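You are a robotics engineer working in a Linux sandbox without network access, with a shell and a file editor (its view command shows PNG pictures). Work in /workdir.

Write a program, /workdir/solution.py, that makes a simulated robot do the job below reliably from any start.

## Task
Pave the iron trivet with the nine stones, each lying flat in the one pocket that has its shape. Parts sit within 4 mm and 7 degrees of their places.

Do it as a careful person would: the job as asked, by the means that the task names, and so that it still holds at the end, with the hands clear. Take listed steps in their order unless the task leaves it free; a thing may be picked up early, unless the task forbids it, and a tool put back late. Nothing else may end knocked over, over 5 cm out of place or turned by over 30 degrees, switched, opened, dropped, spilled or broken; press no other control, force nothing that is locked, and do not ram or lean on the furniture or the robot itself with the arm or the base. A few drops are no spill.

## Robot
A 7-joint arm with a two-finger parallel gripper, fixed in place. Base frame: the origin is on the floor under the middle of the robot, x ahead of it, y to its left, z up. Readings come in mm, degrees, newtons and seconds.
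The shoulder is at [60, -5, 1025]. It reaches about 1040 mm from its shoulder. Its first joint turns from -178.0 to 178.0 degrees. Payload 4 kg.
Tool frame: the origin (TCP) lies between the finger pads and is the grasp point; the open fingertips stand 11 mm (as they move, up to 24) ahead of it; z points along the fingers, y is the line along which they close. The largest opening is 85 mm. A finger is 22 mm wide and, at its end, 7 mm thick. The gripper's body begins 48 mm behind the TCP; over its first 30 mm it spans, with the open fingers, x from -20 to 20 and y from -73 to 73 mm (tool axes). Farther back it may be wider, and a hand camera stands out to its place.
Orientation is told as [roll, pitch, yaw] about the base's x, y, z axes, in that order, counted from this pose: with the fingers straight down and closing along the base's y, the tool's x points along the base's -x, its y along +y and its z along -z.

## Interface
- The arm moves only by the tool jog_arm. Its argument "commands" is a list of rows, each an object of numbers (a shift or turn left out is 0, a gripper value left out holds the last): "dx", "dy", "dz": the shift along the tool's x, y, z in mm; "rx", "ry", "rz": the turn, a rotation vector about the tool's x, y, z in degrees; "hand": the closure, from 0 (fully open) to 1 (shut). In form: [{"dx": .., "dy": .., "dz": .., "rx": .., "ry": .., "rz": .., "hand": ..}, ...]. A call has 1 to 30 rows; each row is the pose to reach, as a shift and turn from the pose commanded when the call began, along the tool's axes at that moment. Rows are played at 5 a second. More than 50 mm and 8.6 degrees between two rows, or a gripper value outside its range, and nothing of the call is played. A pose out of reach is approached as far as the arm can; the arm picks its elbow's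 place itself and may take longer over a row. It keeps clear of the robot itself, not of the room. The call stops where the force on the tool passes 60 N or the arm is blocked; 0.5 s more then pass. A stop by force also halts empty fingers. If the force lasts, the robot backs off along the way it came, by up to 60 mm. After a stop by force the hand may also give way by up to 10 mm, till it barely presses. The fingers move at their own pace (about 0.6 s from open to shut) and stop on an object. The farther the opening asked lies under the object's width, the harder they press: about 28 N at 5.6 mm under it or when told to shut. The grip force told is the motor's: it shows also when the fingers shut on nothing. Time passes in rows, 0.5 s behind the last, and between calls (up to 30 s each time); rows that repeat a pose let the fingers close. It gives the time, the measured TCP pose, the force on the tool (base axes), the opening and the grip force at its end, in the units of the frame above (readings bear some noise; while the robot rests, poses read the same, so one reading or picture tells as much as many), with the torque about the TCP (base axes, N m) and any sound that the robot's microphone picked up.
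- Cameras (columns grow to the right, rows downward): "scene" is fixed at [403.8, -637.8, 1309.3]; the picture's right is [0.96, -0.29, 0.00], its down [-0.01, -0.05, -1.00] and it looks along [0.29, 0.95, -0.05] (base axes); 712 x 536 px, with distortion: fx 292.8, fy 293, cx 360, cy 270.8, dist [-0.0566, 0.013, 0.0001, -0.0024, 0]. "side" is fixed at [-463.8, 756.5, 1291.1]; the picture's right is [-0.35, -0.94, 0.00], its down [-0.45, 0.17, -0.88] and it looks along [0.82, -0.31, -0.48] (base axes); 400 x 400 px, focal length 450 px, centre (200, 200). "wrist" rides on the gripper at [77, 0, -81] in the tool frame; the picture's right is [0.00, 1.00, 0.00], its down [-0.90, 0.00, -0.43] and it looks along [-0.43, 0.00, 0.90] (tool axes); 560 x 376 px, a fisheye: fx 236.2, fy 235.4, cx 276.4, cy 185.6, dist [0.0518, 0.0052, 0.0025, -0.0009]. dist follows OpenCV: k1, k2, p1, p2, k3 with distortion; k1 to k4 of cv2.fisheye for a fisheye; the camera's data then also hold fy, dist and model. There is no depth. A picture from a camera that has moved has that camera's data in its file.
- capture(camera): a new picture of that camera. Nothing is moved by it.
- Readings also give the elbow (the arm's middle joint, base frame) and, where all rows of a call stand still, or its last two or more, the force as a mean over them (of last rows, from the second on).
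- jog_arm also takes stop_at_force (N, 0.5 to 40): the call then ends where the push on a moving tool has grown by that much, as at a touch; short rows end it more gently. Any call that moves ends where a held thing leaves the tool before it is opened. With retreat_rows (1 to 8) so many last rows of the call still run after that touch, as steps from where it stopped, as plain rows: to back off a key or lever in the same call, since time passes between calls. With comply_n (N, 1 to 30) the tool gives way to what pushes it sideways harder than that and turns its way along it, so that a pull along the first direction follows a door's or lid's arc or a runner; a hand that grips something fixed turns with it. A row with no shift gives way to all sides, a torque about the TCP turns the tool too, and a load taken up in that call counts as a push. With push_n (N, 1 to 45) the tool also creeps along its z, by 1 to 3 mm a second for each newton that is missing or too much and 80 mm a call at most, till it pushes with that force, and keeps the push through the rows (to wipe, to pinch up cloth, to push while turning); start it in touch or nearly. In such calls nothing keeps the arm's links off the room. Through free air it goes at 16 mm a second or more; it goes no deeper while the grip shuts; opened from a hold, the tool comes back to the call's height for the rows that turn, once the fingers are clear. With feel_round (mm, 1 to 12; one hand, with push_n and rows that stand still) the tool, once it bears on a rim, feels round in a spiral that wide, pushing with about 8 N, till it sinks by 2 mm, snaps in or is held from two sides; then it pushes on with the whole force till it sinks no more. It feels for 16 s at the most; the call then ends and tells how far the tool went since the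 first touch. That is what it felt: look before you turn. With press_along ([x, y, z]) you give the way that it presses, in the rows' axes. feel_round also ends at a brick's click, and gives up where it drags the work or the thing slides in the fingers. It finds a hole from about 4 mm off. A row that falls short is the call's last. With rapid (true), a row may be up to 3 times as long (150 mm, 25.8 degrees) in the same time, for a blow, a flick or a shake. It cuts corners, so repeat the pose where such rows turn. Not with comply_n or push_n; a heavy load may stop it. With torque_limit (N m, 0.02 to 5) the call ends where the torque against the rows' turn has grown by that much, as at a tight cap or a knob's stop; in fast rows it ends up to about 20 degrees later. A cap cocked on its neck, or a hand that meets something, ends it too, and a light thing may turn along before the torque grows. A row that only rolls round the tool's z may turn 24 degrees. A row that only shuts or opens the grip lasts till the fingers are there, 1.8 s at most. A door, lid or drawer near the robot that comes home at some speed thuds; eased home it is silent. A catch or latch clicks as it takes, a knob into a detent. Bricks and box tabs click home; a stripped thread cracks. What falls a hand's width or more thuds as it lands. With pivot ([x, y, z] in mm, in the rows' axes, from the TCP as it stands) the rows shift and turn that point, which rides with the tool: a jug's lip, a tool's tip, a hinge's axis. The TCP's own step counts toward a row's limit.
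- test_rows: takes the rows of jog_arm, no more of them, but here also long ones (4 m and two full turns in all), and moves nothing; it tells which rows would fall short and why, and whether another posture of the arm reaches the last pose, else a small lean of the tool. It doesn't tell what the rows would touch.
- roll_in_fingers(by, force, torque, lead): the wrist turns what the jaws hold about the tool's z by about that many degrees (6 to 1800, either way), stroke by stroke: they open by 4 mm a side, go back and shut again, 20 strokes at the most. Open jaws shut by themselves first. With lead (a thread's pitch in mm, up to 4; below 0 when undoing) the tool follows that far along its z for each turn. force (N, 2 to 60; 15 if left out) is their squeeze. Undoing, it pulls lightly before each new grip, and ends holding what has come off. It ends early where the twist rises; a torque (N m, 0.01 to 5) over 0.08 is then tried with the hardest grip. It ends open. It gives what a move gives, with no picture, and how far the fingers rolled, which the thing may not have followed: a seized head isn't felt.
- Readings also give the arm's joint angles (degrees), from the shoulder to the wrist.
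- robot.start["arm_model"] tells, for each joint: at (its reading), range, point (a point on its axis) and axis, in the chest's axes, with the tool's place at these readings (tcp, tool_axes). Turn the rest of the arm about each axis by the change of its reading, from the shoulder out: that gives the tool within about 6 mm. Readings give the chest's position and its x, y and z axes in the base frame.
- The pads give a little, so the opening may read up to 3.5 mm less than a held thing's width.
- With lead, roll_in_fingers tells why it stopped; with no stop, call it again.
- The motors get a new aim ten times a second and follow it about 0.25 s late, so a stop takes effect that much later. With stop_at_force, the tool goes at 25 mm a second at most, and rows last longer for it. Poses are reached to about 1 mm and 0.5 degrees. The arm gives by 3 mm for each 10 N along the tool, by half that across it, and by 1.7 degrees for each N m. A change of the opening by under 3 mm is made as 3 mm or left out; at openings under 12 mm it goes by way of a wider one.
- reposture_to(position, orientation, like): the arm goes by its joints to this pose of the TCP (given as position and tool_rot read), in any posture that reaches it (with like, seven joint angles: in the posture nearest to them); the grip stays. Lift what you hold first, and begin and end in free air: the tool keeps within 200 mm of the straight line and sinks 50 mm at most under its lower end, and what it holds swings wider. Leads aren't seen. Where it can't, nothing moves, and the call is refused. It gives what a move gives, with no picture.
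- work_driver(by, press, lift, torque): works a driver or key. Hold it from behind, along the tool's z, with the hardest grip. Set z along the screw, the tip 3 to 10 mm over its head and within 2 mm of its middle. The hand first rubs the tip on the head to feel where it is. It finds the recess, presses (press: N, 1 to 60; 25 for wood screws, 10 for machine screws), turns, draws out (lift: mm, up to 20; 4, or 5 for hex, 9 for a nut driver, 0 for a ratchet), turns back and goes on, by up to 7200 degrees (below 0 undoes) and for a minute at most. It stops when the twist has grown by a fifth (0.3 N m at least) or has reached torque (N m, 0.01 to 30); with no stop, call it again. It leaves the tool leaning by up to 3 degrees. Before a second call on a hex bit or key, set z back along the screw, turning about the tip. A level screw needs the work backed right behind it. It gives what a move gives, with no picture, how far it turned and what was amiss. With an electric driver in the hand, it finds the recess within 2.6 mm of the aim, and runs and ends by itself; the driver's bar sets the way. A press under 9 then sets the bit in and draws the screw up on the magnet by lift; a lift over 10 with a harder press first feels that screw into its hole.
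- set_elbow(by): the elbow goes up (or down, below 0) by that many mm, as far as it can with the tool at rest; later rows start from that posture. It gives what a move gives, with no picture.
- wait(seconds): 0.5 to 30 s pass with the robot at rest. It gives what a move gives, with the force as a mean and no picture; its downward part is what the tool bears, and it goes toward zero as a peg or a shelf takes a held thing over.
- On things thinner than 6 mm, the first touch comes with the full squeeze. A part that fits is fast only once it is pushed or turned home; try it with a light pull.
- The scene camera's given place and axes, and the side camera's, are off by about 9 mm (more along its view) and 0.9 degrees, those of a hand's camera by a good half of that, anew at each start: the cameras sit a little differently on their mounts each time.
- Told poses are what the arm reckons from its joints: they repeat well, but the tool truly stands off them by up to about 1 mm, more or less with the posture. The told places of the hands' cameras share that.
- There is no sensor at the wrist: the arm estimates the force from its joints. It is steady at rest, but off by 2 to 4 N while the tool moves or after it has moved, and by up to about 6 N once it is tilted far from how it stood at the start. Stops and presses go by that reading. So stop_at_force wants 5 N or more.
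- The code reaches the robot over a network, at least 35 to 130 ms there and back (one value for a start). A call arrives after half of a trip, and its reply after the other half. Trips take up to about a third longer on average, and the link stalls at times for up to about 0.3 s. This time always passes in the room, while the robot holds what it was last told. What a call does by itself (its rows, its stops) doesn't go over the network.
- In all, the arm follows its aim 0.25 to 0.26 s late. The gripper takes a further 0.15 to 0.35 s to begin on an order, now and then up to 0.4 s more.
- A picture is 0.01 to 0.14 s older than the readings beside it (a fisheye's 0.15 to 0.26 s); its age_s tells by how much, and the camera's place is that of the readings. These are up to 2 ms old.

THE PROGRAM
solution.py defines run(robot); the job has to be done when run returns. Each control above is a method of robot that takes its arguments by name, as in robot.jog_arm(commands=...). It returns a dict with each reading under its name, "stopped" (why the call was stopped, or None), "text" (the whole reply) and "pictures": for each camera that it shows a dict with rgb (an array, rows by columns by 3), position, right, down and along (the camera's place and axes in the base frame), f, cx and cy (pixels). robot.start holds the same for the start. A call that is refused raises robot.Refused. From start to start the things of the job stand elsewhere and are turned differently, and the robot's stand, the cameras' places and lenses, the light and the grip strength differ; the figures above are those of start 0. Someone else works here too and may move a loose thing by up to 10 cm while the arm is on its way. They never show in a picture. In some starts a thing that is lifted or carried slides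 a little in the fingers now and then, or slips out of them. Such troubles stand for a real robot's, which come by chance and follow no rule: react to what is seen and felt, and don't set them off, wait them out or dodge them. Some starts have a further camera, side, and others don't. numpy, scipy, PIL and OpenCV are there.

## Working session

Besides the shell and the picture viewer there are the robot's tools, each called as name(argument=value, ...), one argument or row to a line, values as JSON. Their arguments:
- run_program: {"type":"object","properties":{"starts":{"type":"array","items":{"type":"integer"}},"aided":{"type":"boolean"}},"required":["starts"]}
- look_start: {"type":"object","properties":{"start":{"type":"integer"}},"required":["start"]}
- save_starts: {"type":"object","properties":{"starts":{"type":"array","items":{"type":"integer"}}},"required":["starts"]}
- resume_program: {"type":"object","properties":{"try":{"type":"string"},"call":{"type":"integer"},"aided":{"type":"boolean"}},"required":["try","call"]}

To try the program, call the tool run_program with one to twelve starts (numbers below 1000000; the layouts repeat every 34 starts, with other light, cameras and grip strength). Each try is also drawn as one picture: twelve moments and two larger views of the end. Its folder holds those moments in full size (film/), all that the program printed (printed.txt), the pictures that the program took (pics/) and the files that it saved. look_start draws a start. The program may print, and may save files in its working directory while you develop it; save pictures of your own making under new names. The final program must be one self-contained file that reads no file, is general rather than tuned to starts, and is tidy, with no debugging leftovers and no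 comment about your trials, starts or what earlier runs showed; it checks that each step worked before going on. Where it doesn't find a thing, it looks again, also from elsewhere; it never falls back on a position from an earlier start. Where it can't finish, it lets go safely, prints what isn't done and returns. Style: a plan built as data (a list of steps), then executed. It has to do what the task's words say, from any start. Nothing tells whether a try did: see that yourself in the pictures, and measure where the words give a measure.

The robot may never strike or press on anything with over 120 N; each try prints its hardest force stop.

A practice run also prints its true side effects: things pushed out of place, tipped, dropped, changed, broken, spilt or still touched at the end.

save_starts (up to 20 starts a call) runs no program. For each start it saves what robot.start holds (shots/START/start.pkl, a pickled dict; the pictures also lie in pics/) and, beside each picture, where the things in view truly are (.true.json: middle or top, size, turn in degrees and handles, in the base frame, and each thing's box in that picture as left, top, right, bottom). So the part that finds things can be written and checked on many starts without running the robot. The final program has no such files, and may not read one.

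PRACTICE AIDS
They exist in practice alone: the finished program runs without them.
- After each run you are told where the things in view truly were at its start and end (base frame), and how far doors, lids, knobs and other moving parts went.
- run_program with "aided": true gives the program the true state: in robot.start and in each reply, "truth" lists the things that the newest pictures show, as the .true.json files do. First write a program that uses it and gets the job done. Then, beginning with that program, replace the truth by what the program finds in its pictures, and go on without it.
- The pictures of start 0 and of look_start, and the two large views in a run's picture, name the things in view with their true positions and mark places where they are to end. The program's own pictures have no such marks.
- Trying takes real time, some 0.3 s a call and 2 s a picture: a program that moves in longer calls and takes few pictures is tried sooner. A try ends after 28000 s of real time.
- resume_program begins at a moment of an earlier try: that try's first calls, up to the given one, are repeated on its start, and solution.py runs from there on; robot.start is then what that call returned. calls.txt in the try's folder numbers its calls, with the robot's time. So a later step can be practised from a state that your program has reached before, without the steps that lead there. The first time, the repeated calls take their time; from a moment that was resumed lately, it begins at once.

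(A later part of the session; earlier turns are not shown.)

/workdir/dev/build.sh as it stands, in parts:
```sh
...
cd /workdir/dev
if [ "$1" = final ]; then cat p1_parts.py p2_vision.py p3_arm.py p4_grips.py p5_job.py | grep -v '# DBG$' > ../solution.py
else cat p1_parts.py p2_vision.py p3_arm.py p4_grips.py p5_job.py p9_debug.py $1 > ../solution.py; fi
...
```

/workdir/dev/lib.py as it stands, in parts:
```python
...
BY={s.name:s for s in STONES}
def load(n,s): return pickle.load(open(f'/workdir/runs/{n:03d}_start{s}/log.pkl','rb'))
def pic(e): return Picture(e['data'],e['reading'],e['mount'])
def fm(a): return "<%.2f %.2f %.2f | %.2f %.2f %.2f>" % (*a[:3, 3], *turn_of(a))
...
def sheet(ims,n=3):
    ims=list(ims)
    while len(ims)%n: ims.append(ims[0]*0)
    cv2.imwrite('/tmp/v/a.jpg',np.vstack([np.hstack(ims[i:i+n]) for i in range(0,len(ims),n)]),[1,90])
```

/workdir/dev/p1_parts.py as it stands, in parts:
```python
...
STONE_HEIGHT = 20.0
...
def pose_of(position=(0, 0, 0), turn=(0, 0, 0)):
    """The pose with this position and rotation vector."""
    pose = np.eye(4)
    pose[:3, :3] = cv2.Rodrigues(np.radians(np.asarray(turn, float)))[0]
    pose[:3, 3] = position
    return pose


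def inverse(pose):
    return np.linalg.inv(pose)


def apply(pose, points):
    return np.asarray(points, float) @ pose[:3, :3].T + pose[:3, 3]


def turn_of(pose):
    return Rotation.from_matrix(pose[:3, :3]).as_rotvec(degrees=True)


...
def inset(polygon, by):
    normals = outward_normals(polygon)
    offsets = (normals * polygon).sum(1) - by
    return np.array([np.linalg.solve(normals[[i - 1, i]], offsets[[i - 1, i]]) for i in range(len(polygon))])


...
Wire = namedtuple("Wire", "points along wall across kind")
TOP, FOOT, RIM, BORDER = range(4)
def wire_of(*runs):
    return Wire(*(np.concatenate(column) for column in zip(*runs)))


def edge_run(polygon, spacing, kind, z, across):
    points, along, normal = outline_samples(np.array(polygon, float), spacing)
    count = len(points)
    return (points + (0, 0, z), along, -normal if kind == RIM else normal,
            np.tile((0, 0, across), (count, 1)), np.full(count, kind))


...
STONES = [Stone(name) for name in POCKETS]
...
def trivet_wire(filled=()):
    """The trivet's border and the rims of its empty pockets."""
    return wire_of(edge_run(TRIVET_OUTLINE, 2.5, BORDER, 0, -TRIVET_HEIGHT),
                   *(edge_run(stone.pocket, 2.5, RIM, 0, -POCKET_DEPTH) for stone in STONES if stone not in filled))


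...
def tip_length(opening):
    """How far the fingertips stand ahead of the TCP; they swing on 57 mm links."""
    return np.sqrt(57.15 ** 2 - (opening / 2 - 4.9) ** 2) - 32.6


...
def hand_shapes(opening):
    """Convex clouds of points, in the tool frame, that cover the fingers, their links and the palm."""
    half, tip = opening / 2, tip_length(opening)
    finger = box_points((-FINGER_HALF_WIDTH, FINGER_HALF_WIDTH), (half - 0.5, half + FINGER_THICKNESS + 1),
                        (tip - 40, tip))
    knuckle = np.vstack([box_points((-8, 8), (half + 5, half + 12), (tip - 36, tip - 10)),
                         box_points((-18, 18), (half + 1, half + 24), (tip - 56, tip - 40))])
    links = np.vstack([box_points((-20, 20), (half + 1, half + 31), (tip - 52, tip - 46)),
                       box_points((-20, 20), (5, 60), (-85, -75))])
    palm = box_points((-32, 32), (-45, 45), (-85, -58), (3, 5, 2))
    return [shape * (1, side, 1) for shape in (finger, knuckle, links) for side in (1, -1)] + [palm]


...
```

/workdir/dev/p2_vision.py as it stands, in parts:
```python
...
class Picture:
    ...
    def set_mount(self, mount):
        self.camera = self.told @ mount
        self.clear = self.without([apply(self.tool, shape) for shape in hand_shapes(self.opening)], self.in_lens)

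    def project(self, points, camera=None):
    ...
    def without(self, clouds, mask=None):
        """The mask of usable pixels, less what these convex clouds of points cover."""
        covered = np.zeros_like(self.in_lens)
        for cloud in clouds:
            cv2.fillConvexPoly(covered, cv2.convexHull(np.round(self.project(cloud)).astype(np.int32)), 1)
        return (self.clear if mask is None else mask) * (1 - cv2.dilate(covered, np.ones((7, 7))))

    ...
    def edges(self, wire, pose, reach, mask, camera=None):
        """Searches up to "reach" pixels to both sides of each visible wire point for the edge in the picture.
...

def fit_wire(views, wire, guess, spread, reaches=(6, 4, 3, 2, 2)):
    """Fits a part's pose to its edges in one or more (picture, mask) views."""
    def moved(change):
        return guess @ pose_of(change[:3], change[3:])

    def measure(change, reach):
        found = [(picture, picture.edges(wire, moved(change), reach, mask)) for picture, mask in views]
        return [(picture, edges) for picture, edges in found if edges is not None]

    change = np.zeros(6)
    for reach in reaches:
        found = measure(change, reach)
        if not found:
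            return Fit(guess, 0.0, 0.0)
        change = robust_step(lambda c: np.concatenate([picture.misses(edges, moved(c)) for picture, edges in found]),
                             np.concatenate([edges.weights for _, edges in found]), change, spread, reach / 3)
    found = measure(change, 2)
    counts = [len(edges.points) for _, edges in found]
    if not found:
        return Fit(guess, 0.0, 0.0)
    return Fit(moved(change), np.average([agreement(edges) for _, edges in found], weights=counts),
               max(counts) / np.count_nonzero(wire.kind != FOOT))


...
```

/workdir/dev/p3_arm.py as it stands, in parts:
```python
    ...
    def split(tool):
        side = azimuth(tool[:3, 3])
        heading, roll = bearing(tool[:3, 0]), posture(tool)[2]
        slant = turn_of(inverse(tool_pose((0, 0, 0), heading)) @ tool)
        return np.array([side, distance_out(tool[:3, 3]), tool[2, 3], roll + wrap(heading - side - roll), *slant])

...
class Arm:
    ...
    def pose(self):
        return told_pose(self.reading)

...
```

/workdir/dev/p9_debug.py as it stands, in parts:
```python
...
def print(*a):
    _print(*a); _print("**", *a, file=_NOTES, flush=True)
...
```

View /tmp/v/a.jpg

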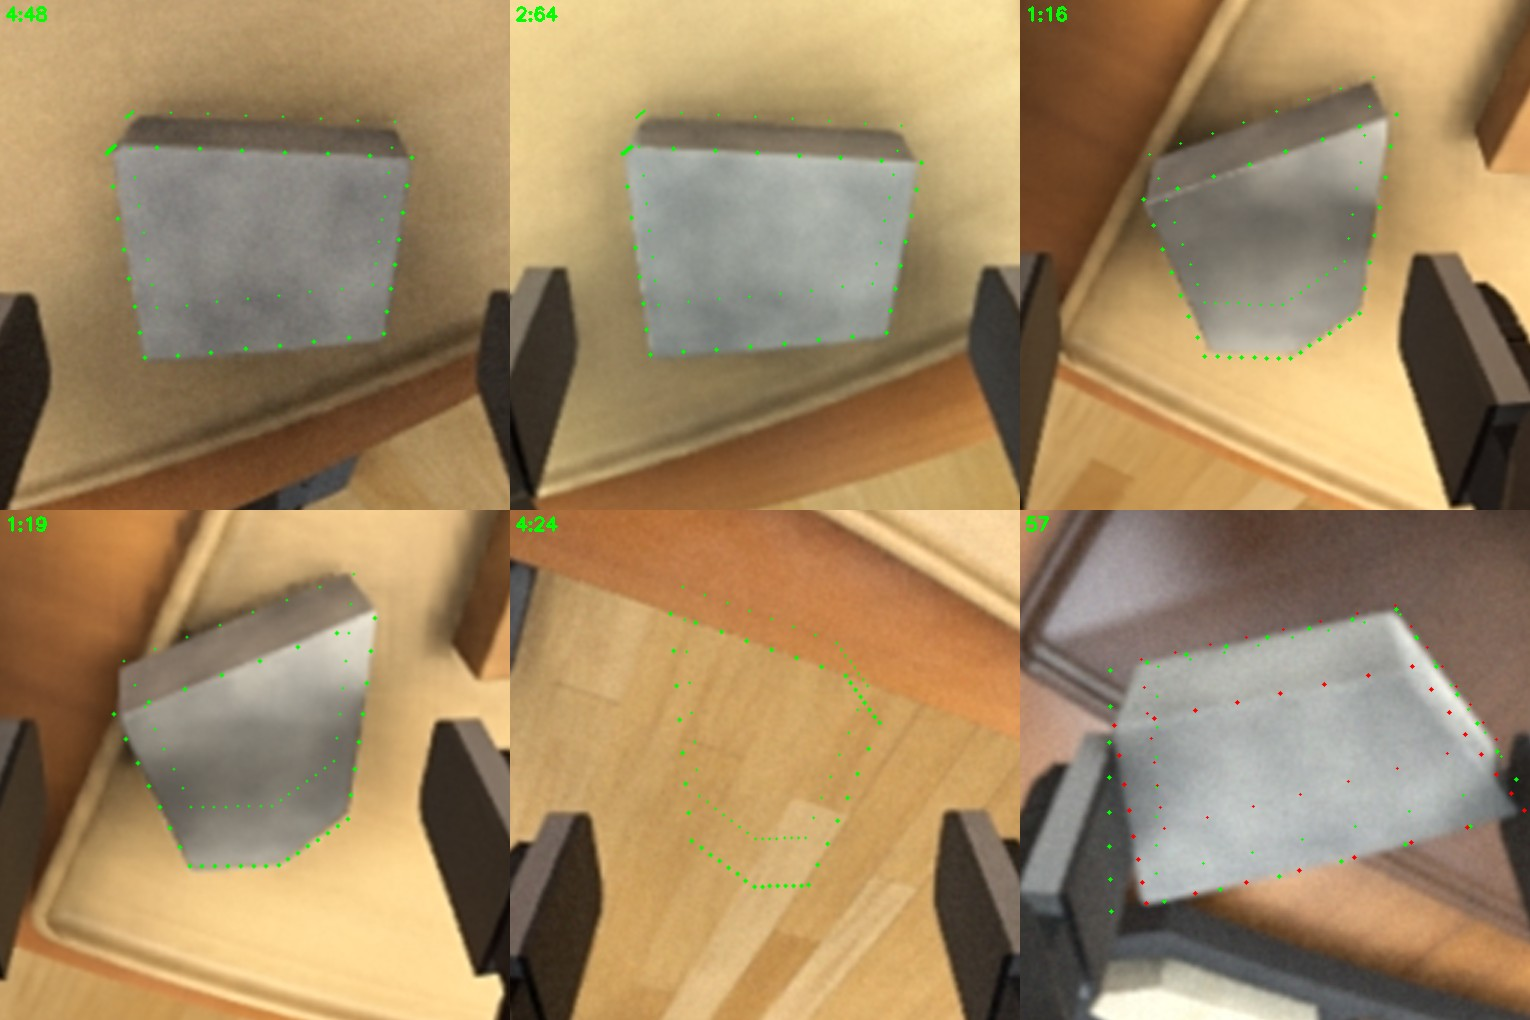

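```bash
cd /workdir/dev; python3 - <<'E'
s=open('p2_vision.py').read()
s=s.replace('''        self.clear = self.without([apply(self.tool, shape) for shape in hand_shapes(self.opening)], self.in_lens)
''','''        fingers, body = ([apply(self.tool, shape) for shape in shapes] for shapes in hand_shapes(self.opening))
        self.with_fingers = self.without(body, self.in_lens)
        self.clear = self.without(fingers, self.with_fingers)
''')
s=s.replace('''def fit_wire(views, wire, guess, spread, reaches=(6, 4, 3, 2, 2)):
    """Fits a part's pose to its edges in one or more (picture, mask) views."""
    def moved(change):
        return guess @ pose_of(change[:3], change[3:])
''','''def fit_wire(views, wire, guess, spread, reaches=(6, 4, 3, 2, 2), frame=None):
    """Fits a part's pose to its edges in one or more (picture, mask) views.

    "spread" counts along and about the axes of "frame", which is the guess itself unless another is given.
    """
    frame = guess if frame is None else frame
    in_frame = inverse(frame) @ guess

    def moved(change):
        return frame @ pose_of(change[:3], change[3:]) @ in_frame
''')
open('p2_vision.py','w').write(s)
s=open('p1_parts.py').read()
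s=s.replace('''    return [shape * (1, side, 1) for shape in (finger, knuckle, links) for side in (1, -1)] + [palm]''','''    mirror = (1, -1, 1)
    return [finger, finger * mirror], [knuckle, knuckle * mirror, links, links * mirror, palm]''')
s=s.replace("that cover the fingers, their links and the palm.","that cover the fingers, and the hand's body behind them.")
open('p1_parts.py','w').write(s)
E
cat > /tmp/h.py <<'E'
exec(open('/workdir/dev/lib.py').read())
from multiprocessing import Pool
def see(p,stone,in_hand):
    expected=p.tool@in_hand
    pads=p.tool@pose_of((0,0,tip_length(p.opening)-4))
    views=[(p,p.with_fingers)]
    SP=(1.5,0.4,0.7,0.4,1.5,1.0)
    def merit(f): return f.score*min(1,f.seen/0.8)-0.004*min(15,np.abs(apply(f.pose,stone.top)-apply(expected,stone.top)).max())
    fits=[fit_wire(views,stone.wire,expected,SP,r,pads) for r in ((2,2,2),(4,3,2,2),(8,5,3,2,2))]
    best=max(fits,key=merit); deep=False
    if best.score<0.85:
        deep=True
        for slide in (0,-6,6,-12,12):
            for sink in (0,5):
                for swing in (0,-10,10,-22,22,-36,36):
                    g=pads@pose_of((slide,0,sink),(0,swing,0))@inverse(pads)@expected
                    fits.append(fit_wire(views,stone.wire,g,(5,.4,5,.4,6,1),(7,4,3,2),pads))
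        best=max(fits,key=merit)
    d=inverse(pads)@best.pose@inverse(expected)@pads
    return best,d,[round(f.score,2) for f in fits[:3]],deep
def one(a):
    L=load(*a); out=[];prev=None; ds=[]
    for i,e in enumerate(L):
        if not e['held']: prev=None; continue
        p=pic(e); s=BY[e['held']]
        first=prev is None
        ih=e['in_hand'] if first else prev
        f,d,sc,deep=see(p,s,ih)
        prev=inverse(p.tool)@f.pose
        ds.append((first,*d[:3,3],*turn_of(d),f.score))
        if np.linalg.norm(d[:3,3])>(2.5 if first else 1.5) or f.score<0.85: out.append(f"{a} {i} {s.name} {first} {fm(d)} {f.score:.2f} {f.seen:.2f} {sc} {deep}")
    return out,ds
if __name__=='__main__':
    R=Pool(6).map(one,[(7,0),(8,1),(8,2),(8,4),(8,6),(8,12)])
    for o,_ in R: print('\n'.join(o))
    D=np.array(sum((d for _,d in R),[]))
    for f in (1,0):
        X=D[D[:,0]==f][:,1:]; print(len(X),np.median(X,0),1.48*np.median(np.abs(X-np.median(X,0)),0))
E
nproc; time OMP_NUM_THREADS=1 python3 /tmp/h.py
```

```text
2
(7, 0) 19 brown shield True <-0.43 0.16 0.28 | -0.20 -0.64 -0.24> 0.85 1.13 [np.float64(0.85), np.float64(0.84), np.float64(0.84)] True
(7, 0) 20 brown shield False <-10.07 0.08 7.05 | 0.10 -2.30 0.69> 0.92 1.13 [np.float64(0.39), np.float64(0.38), np.float64(0.62)] True
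(7, 0) 25 brown wedge True <-0.62 0.43 -0.56 | -0.10 4.26 0.22> 0.80 1.14 [np.float64(0.77), np.float64(0.77), np.float64(0.77)] True
(7, 0) 31 beige long True <-2.70 0.31 2.34 | -0.04 1.17 -0.48> 0.87 1.13 [np.float64(0.84), np.float64(0.87), np.float64(0.87)] False
(7, 0) 44 beige corner False <0.37 -0.24 3.01 | 0.33 2.52 -0.09> 0.90 1.12 [np.float64(0.4), np.float64(0.79), np.float64(0.79)] True
(7, 0) 56 grey block False <-0.06 0.07 -0.01 | 0.21 0.45 0.02> 0.84 1.14 [np.float64(0.84), np.float64(0.84), np.float64(0.84)] True
(8, 1) 13 grey corner True <-0.76 0.29 0.54 | 0.45 -0.87 -0.12> 0.79 1.14 [np.float64(0.79), np.float64(0.79), np.float64(0.77)] True
(8, 1) 20 grey corner True <-0.12 0.26 1.36 | 0.65 -2.28 -0.32> 0.72 1.14 [np.float64(0.7), np.float64(0.7), np.float64(0.7)] True
(8, 1) 26 brown shield True <-0.91 0.77 1.65 | -0.49 -0.76 0.81> 0.80 1.13 [np.float64(0.79), np.float64(0.79), np.float64(0.79)] True
(8, 1) 29 brown shield False <-0.02 0.09 0.02 | -0.49 0.38 -0.01> 0.80 1.13 [np.float64(0.8), np.float64(0.8), np.float64(0.8)] True
(8, 1) 35 beige corner False <-0.29 0.24 0.18 | -0.01 0.20 0.12> 0.84 1.12 [np.float64(0.84), np.float64(0.84), np.float64(0.84)] True
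(8, 1) 41 brown wedge False <-0.13 -0.43 0.42 | 0.02 -1.24 -0.03> 0.85 1.18 [np.float64(0.84), np.float64(0.84), np.float64(0.84)] True
(8, 1) 47 beige long False <0.63 0.05 0.71 | 0.02 -2.25 -0.09> 0.84 1.13 [np.float64(0.76), np.float64(0.83), np.float64(0.83)] True
(8, 1) 50 beige centre True <0.01 0.12 0.96 | 0.07 -3.16 -0.33> 0.83 1.00 [np.float64(0.82), np.float64(0.82), np.float64(0.82)] True
(8, 1) 57 grey trapezium False <-1.25 0.17 1.15 | 0.05 -1.02 0.44> 0.87 1.18 [np.float64(0.87), np.float64(0.87), np.float64(0.87)] False
(8, 1) 59 grey trapezium False <0.90 -0.55 -0.88 | 0.05 0.93 -0.18> 0.80 1.18 [np.float64(0.8), np.float64(0.8), np.float64(0.8)] True
(8, 1) 62 brown corner True <-0.35 0.47 1.69 | -0.42 -1.49 -0.54> 0.80 1.10 [np.float64(0.8), np.float64(0.8), np.float64(0.8)] True
(8, 1) 65 brown corner False <0.35 -0.25 -0.37 | 0.16 0.17 0.26> 0.82 1.15 [np.float64(0.82), np.float64(0.82), np.float64(0.82)] True
(8, 1) 71 grey block False <-0.04 0.09 0.08 | -0.06 -0.26 -0.18> 0.80 1.14 [np.float64(0.8), np.float64(0.8), np.float64(0.8)] True
(8, 2) 19 brown shield True <-0.32 0.70 0.13 | -0.08 -0.61 0.29> 0.84 1.13 [np.float64(0.84), np.float64(0.84), np.float64(0.84)] True
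(8, 2) 23 brown shield False <0.20 0.17 0.11 | 0.01 0.21 0.04> 0.81 1.13 [np.float64(0.81), np.float64(0.81), np.float64(0.81)] True
(8, 2) 29 brown shield False <-0.23 0.06 -1.11 | 0.09 -1.02 -0.47> 0.81 1.13 [np.float64(0.77), np.float64(0.81), np.float64(0.81)] True
(8, 2) 33 beige corner True <-1.48 0.27 1.15 | 0.19 0.74 -0.14> 0.85 1.12 [np.float64(0.75), np.float64(0.84), np.float64(0.84)] True
(8, 2) 36 beige corner False <0.14 -0.31 -0.19 | 0.08 0.20 0.01> 0.82 1.12 [np.float64(0.82), np.float64(0.82), np.float64(0.82)] True
(8, 2) 39 brown wedge True <0.02 0.45 0.09 | -0.04 -0.21 -0.33> 0.85 1.18 [np.float64(0.84), np.float64(0.84), np.float64(0.84)] True
(8, 2) 42 brown wedge False <-1.44 -0.44 1.71 | 0.29 -2.64 0.06> 0.82 1.18 [np.float64(0.79), np.float64(0.79), np.float64(0.78)] True
(8, 2) 48 beige long False <0.81 -0.10 0.38 | 0.01 -1.41 -0.03> 0.84 1.13 [np.float64(0.84), np.float64(0.84), np.float64(0.84)] True
(8, 2) 52 beige centre False <-0.65 0.06 0.15 | 0.39 0.45 0.14> 0.82 1.19 [np.float64(0.8), np.float64(0.81), np.float64(0.82)] True
(8, 2) 54 beige centre False <-1.50 -0.18 1.56 | -0.22 -1.74 0.29> 0.84 1.19 [np.float64(0.83), np.float64(0.83), np.float64(0.83)] True
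(8, 2) 68 grey block False <0.34 0.11 0.31 | -0.14 -1.97 0.12> 0.78 1.14 [np.float64(0.73), np.float64(0.78), np.float64(0.78)] True
(8, 2) 71 grey trapezium True <-1.37 -0.09 1.53 | 0.26 0.81 0.26> 0.79 1.18 [np.float64(0.78), np.float64(0.78), np.float64(0.78)] True
(8, 2) 74 grey trapezium False <0.21 -0.05 -0.54 | 0.05 0.69 -0.03> 0.82 1.18 [np.float64(0.81), np.float64(0.82), np.float64(0.82)] True
(8, 2) 78 brown corner False <0.95 -0.25 -0.25 | -0.12 -1.31 -0.18> 0.84 1.15 [np.float64(0.84), np.float64(0.84), np.float64(0.84)] True
(8, 2) 80 brown corner False <-0.27 -0.28 0.06 | 0.02 -0.19 0.24> 0.84 1.15 [np.float64(0.84), np.float64(0.84), np.float64(0.84)] True
(8, 4) 16 brown shield False <-0.14 0.17 -0.12 | -0.11 0.02 -0.05> 0.84 1.13 [np.float64(0.84), np.float64(0.84), np.float64(0.84)] True
(8, 4) 19 brown wedge True <-1.05 0.54 0.58 | 0.10 0.29 0.15> 0.79 1.14 [np.float64(0.78), np.float64(0.78), np.float64(0.78)] True
(8, 4) 20 brown wedge False <0.64 -0.03 0.22 | -0.20 -0.52 -0.14> 0.84 1.14 [np.float64(0.83), np.float64(0.83), np.float64(0.83)] True
(8, 4) 22 brown wedge False <0.19 -0.07 0.15 | 0.20 -0.51 0.13> 0.82 1.14 [np.float64(0.82), np.float64(0.82), np.float64(0.82)] True
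(8, 4) 34 grey corner False <0.36 -0.14 0.53 | -0.30 -3.36 -0.90> 0.79 1.13 [np.float64(0.74), np.float64(0.73), np.float64(0.78)] True
(8, 4) 40 beige long False <0.29 0.16 -0.63 | 0.08 0.61 0.23> 0.82 1.13 [np.float64(0.82), np.float64(0.82), np.float64(0.82)] True
(8, 4) 52 grey block True <-0.33 -0.01 -0.59 | -0.05 -1.37 -0.37> 0.82 1.14 [np.float64(0.82), np.float64(0.82), np.float64(0.82)] True
(8, 4) 58 grey trapezium True <-0.33 0.19 0.83 | -0.03 -0.43 -0.01> 0.82 1.21 [np.float64(0.82), np.float64(0.82), np.float64(0.82)] True
(8, 4) 61 grey trapezium False <-0.45 -0.32 0.08 | 0.25 -0.03 0.22> 0.83 1.21 [np.float64(0.83), np.float64(0.83), np.float64(0.83)] True
(8, 4) 66 brown corner False <0.21 0.35 -0.43 | 0.05 -1.68 0.21> 0.84 1.12 [np.float64(0.84), np.float64(0.83), np.float64(0.84)] True
(8, 4) 67 brown corner False <0.43 0.14 0.65 | -0.11 0.51 -0.15> 0.82 1.12 [np.float64(0.73), np.float64(0.73), np.float64(0.73)] True
(8, 6) 15 grey corner True <-0.51 0.31 0.29 | -0.44 -0.82 -0.46> 0.80 1.13 [np.float64(0.8), np.float64(0.8), np.float64(0.8)] True
(8, 6) 18 grey corner False <-0.42 -0.50 0.30 | -0.08 -0.18 -0.25> 0.77 1.13 [np.float64(0.77), np.float64(0.77), np.float64(0.77)] True
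(8, 6) 21 brown shield True <-1.10 -0.67 0.49 | 0.41 1.22 -0.28> 0.78 1.13 [np.float64(0.74), np.float64(0.76), np.float64(0.77)] True
(8, 6) 24 brown shield False <-0.07 0.21 0.27 | 0.02 -0.65 0.23> 0.76 1.13 [np.float64(0.76), np.float64(0.76), np.float64(0.76)] True
(8, 6) 27 brown wedge True <-1.96 -0.48 2.99 | -0.08 0.30 -0.50> 0.79 1.14 [np.float64(0.75), np.float64(0.78), np.float64(0.78)] True
(8, 6) 28 brown wedge False <-0.22 -0.32 0.85 | -0.33 4.49 0.30> 0.80 1.14 [np.float64(0.79), np.float64(0.79), np.float64(0.79)] True
(8, 6) 30 brown wedge False <0.17 0.21 0.11 | 0.16 -0.11 -0.03> 0.83 1.14 [np.float64(0.82), np.float64(0.82), np.float64(0.82)] True
(8, 6) 36 beige long False <-0.15 -0.16 -0.10 | 0.02 -0.05 -0.10> 0.83 1.13 [np.float64(0.83), np.float64(0.83), np.float64(0.83)] True
(8, 6) 42 beige corner False <1.03 -0.36 0.17 | -0.10 -1.90 0.15> 0.83 1.12 [np.float64(0.76), np.float64(0.83), np.float64(0.83)] True
(8, 6) 46 beige centre False <1.09 -0.08 -0.31 | -0.65 -1.93 -0.62> 0.83 1.19 [np.float64(0.78), np.float64(0.82), np.float64(0.82)] True
(8, 6) 51 grey block True <-0.91 -0.26 1.14 | 0.15 -1.09 -0.23> 0.84 1.14 [np.float64(0.83), np.float64(0.83), np.float64(0.83)] True
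(8, 6) 54 grey block False <-0.49 -0.50 0.21 | 0.05 0.07 0.02> 0.83 1.14 [np.float64(0.83), np.float64(0.83), np.float64(0.83)] True
(8, 6) 57 grey trapezium True <-0.78 -0.52 0.46 | -0.07 -1.04 0.07> 0.76 1.21 [np.float64(0.75), np.float64(0.76), np.float64(0.76)] True
(8, 6) 58 grey trapezium False <-0.08 0.42 -0.91 | 0.88 3.36 0.34> 0.83 1.21 [np.float64(0.77), np.float64(0.82), np.float64(0.82)] True
(8, 6) 69 brown corner False <0.14 0.02 0.30 | -0.32 -0.96 0.49> 0.72 1.15 [np.float64(0.72), np.float64(0.72), np.float64(0.72)] True
(8, 6) 71 brown corner False <-0.17 0.11 -0.54 | -0.05 -0.13 -0.18> 0.84 1.15 [np.float64(0.84), np.float64(0.84), np.float64(0.83)] True
(8, 12) 17 grey corner False <0.34 -0.10 1.03 | -0.32 -3.03 -0.91> 0.85 1.18 [np.float64(0.82), np.float64(0.82), np.float64(0.84)] True
(8, 12) 23 brown shield False <0.59 -0.32 0.09 | 0.08 0.16 -0.19> 0.82 1.13 [np.float64(0.82), np.float64(0.82), np.float64(0.82)] True
(8, 12) 26 brown wedge True <-0.01 -0.19 0.53 | -0.02 -0.20 0.26> 0.72 1.14 [np.float64(0.72), np.float64(0.72), np.float64(0.72)] True
(8, 12) 29 brown wedge False <-0.02 0.04 0.03 | -0.04 -0.06 -0.00> 0.82 1.14 [np.float64(0.82), np.float64(0.82), np.float64(0.82)] True
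(8, 12) 32 beige long True <-1.90 0.85 1.73 | -0.00 0.26 0.27> 0.93 1.13 [np.float64(0.93), np.float64(0.93), np.float64(0.93)] False
(8, 12) 35 beige long False <0.24 0.29 -0.39 | -0.05 0.33 0.07> 0.83 1.13 [np.float64(0.83), np.float64(0.83), np.float64(0.83)] True
(8, 12) 39 beige corner False <-0.78 0.82 -0.61 | 0.10 1.73 0.19> 0.83 1.12 [np.float64(0.8), np.float64(0.83), np.float64(0.79)] True
(8, 12) 47 beige centre False <-0.10 -0.14 0.04 | -0.15 -0.13 0.07> 0.81 1.19 [np.float64(0.81), np.float64(0.81), np.float64(0.81)] True
(8, 12) 50 grey trapezium True <-0.64 0.23 1.10 | -0.06 -0.79 -0.14> 0.84 1.21 [np.float64(0.83), np.float64(0.83), np.float64(0.83)] True
(8, 12) 53 grey trapezium False <-0.67 -0.05 0.05 | 0.25 -0.06 0.26> 0.84 1.21 [np.float64(0.84), np.float64(0.84), np.float64(0.84)] True
(8, 12) 59 brown corner False <0.39 -0.13 -0.45 | -0.32 -2.54 0.27> 0.79 1.12 [np.float64(0.74), np.float64(0.79), np.float64(0.79)] True
59 [-0.76  0.29  0.55 -0.02 -0.4  -0.06  0.86] [0.57 0.44 0.57 0.25 0.98 0.36 0.04]
175 [ 0.03 -0.   -0.01  0.01 -0.06  0.01  0.87] [0.37 0.28 0.39 0.16 0.58 0.19 0.04]
real	0m28.907s
user	0m54.338s
sys	0m1.030s
```

```bash
cd /workdir/dev; cat >> lib.py <<'E'
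def resid(p,wire,pose,mask,half=80,k=3,label=''):
    im=cv2.resize(p.data['rgb'][:,:,::-1],None,fx=k,fy=k,interpolation=cv2.INTER_CUBIC)
    e=p.edges(wire,pose,2,mask); m=p.project(apply(pose,e.points))
    for u,w,o in zip(m,e.weights,e.offsets):
        col=(0,255,0) if w>.5 and abs(o)<.7 else (255,0,0) if w<=.5 else (0,0,255)
        cv2.circle(im,(int((u[0]+.5)*k),int((u[1]+.5)*k)),1,col,-1)
    c=p.project(pose[:3,3])
    im=cv2.getRectSubPix(im,(2*half*k,2*half*k),(float(c[0]*k),float(c[1]*k)))
    cv2.putText(im,label,(5,20),0,.6,(0,255,0),2)
    return im
E
cat > /tmp/a.py <<'E'
exec(open('/tmp/h.py').read().split("def one")[0])
ims=[]
for st,i in ((12,26),(6,69),(1,20),(2,68),(6,27),(6,28)):
    L=load(8,st); p=pic(L[i]); s=BY[L[i]['held']]
    f,*_=see(p,s,L[i+1]['in_hand'])
    ims.append(resid(p,s.wire,f.pose,p.with_fingers,label=f'{st}:{i} {f.score:.2f}'))
sheet(ims)
E
python3 /tmp/a.py
```

```text
(no output)
```

View /tmp/v/a.jpg

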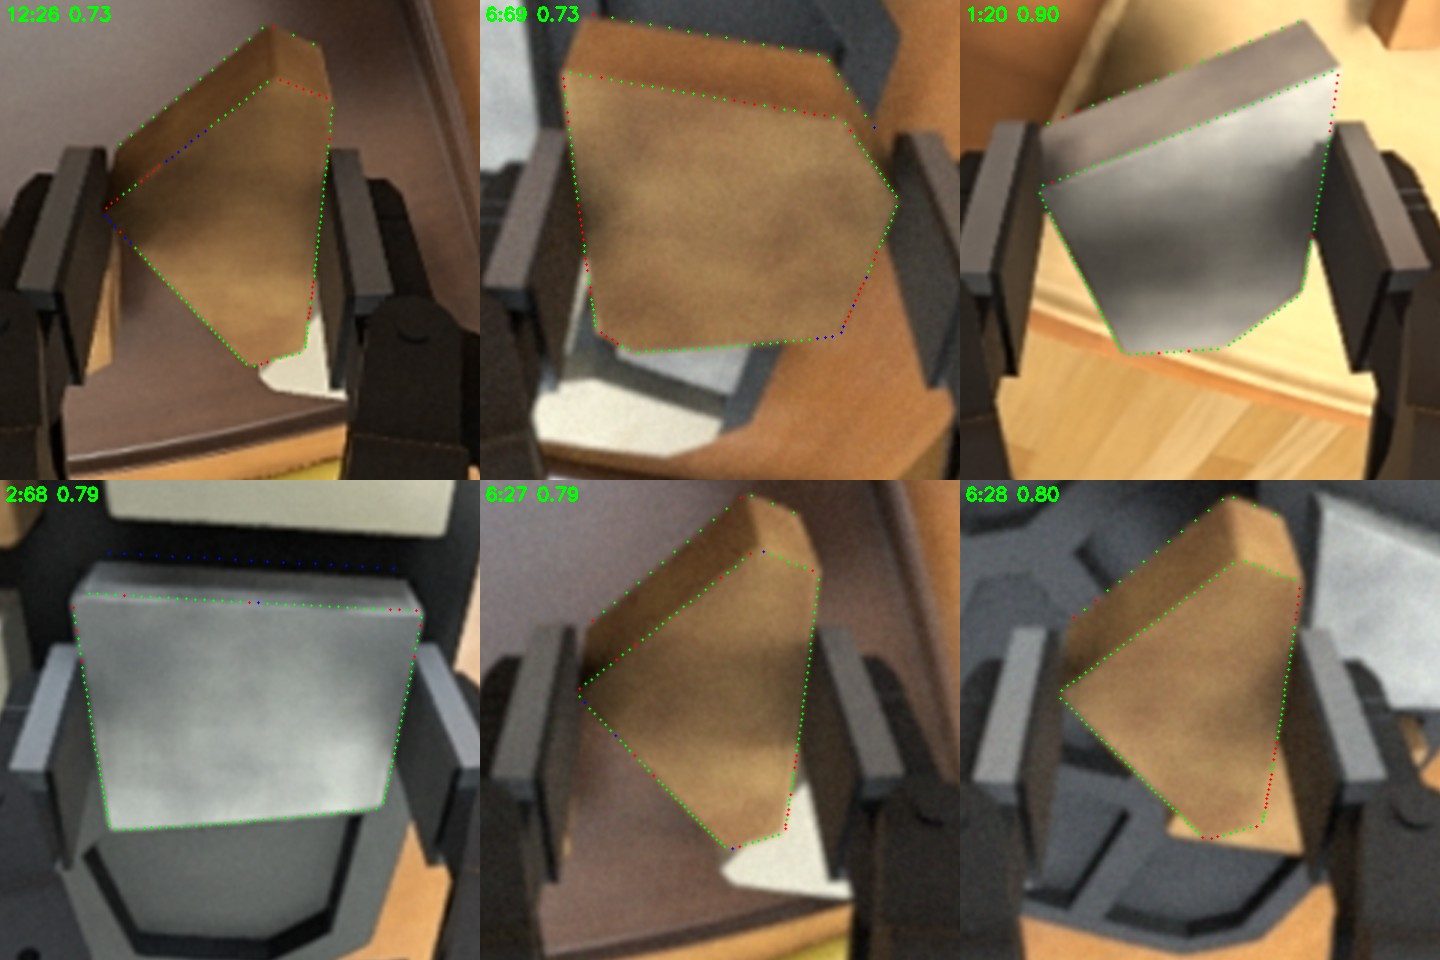

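```bash
cd /workdir/dev; sed -i 's/^exec(code)/code=code.replace("self.image.max(2) > 12","data[\\"rgb\\"].max(2) > 12")\nexec(code)/' /tmp/g.py; for g in 1 1.6 2.2 0.7; do G=$g OMP_NUM_THREADS=1 python3 /tmp/g.py 2>&1 | tail -2; done
```

```text
1.0 59 [-0.78  0.29  0.63 -0.02 -0.47 -0.09  0.87] [0.6  0.45 0.6  0.36 0.97 0.41 0.04]
1.0 111 [ 0.11 -0.   -0.16  0.    0.05 -0.    0.89] [0.34 0.32 0.47 0.27 0.64 0.22 0.04]
1.6 59 [-0.93  0.27  0.83 -0.   -0.46 -0.09  0.86] [0.65 0.43 0.64 0.36 0.92 0.41 0.04]
1.6 111 [ 0.02 -0.02 -0.01  0.    0.03  0.02  0.89] [0.38 0.33 0.41 0.22 0.5  0.2  0.03]
2.2 59 [-0.99  0.28  0.99 -0.01 -0.6  -0.1   0.86] [0.72 0.45 0.79 0.34 0.85 0.41 0.04]
2.2 111 [-0.02 -0.02  0.08  0.01 -0.04  0.03  0.89] [0.39 0.31 0.37 0.23 0.54 0.22 0.03]
0.7 59 [-0.69  0.29  0.63  0.01 -0.5  -0.07  0.87] [0.58 0.44 0.62 0.32 0.97 0.43 0.04]
0.7 111 [ 0.18  0.01 -0.2   0.02  0.01  0.01  0.89] [0.38 0.34 0.53 0.26 0.67 0.23 0.04]
```

```bash
cd /workdir/dev; cat > /tmp/b.py <<'E'
exec(open('/workdir/dev/lib.py').read())
from multiprocessing import Pool
def mk(s,ins,dz):
    return wire_of(edge_run(inset(s.polygon,ins),1.5,TOP,-dz,-STONE_HEIGHT),edge_run(inset(s.polygon,ins),3.0,FOOT,-STONE_HEIGHT+dz,STONE_HEIGHT))
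V=[(0,0),(0.15,0.15),(0.3,0.3),(0.3,0)]
def one(a):
    L=load(*a); out=[]
    for i,e in enumerate(L[:-1]):
        if e['held'] or not L[i-1]['held']: continue
        n=L[i-1]['held']
        if n not in L[i+1]['seated']: continue
        s=BY[n]; p=pic(e); T=e['trivet']
        st=[BY[k] for k in L[i+1]['seated']]
        mask=p.without([apply(T@L[i+1]['seated'][k.name],k.skin) for k in st]+[apply(q,BY[k].skin) for k,q in e['loose'].items()])
        t=fit_wire([(p,mask)],trivet_wire(st),T,(3,3,3,.08,.08,1),(3,2,2))
        if t.seen<0.25: continue
        row=[t.pose[2,3]-T[2,3]]
        for v in V:
            w=mk(s,*v); w=Wire(*(c[w.kind==TOP] for c in w))
            f=fit_wire([(p,p.clear)],w,t.pose@L[i+1]['seated'][n],(5,5,5,.1,.1,3),(3,2,2))
            row+= [(inverse(t.pose@s.seat)@f.pose)[2,3],f.score]
        out.append((STONES.index(s),*row))
    return out
if __name__=='__main__':
    R=Pool(2).map(one,[(8,1),(8,2),(8,4),(8,6),(8,12)])
    for r in R: print(np.median(np.array(r),0)[1:])
    D=np.array(sum(R,[])); print(len(D),np.median(D,0)[1:],D.std(0)[1:])
    for k in range(9): print(STONES[k].name,np.median(D[D[:,0]==k],0)[1:] if (D[:,0]==k).any() else '')
E
OMP_NUM_THREADS=1 python3 /tmp/b.py 2>&1 | tail -20
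```

```text
[ 0.07 -0.63  0.97  0.27  0.97  1.13  0.96  0.82  0.96]
[-0.05 -0.51  0.96  0.45  0.97  1.38  0.97  1.08  0.97]
[ 0.03 -0.75  0.96  0.27  0.97  1.29  0.96  0.99  0.96]
[0.07 0.13 0.97 1.1  0.97 2.05 0.97 1.75 0.97]
[-0.2  -1.17  0.97 -0.18  0.98  0.81  0.98  0.51  0.98]
41 [-0.   -0.57  0.97  0.4   0.97  1.33  0.97  1.04  0.97] [0.22 0.55 0.02 0.57 0.02 0.61 0.02 0.61 0.02]
grey corner [ 0.15 -0.83  0.93  0.13  0.93  1.12  0.93  0.82  0.93]
brown shield [-0.18 -0.86  0.97  0.03  0.97  0.91  0.97  0.61  0.97]
beige corner [-0.14 -0.64  0.97  0.28  0.97  1.18  0.97  0.89  0.97]
brown wedge [ 0.19 -0.63  0.96  0.45  0.97  1.65  0.97  1.35  0.97]
beige centre [-0.18 -0.36  0.96  0.61  0.97  1.56  0.97  1.26  0.97]
grey block [-0.15 -1.02  0.97 -0.12  0.97  0.77  0.97  0.46  0.97]
beige long [ 0.17 -0.25  0.98  0.71  0.97  1.67  0.97  1.37  0.97]
grey trapezium [ 0.02 -0.34  0.97  0.62  0.97  1.58  0.97  1.28  0.97]
brown corner [-0.2  -0.86  0.94 -0.03  0.94  0.8   0.95  0.51  0.95]
```

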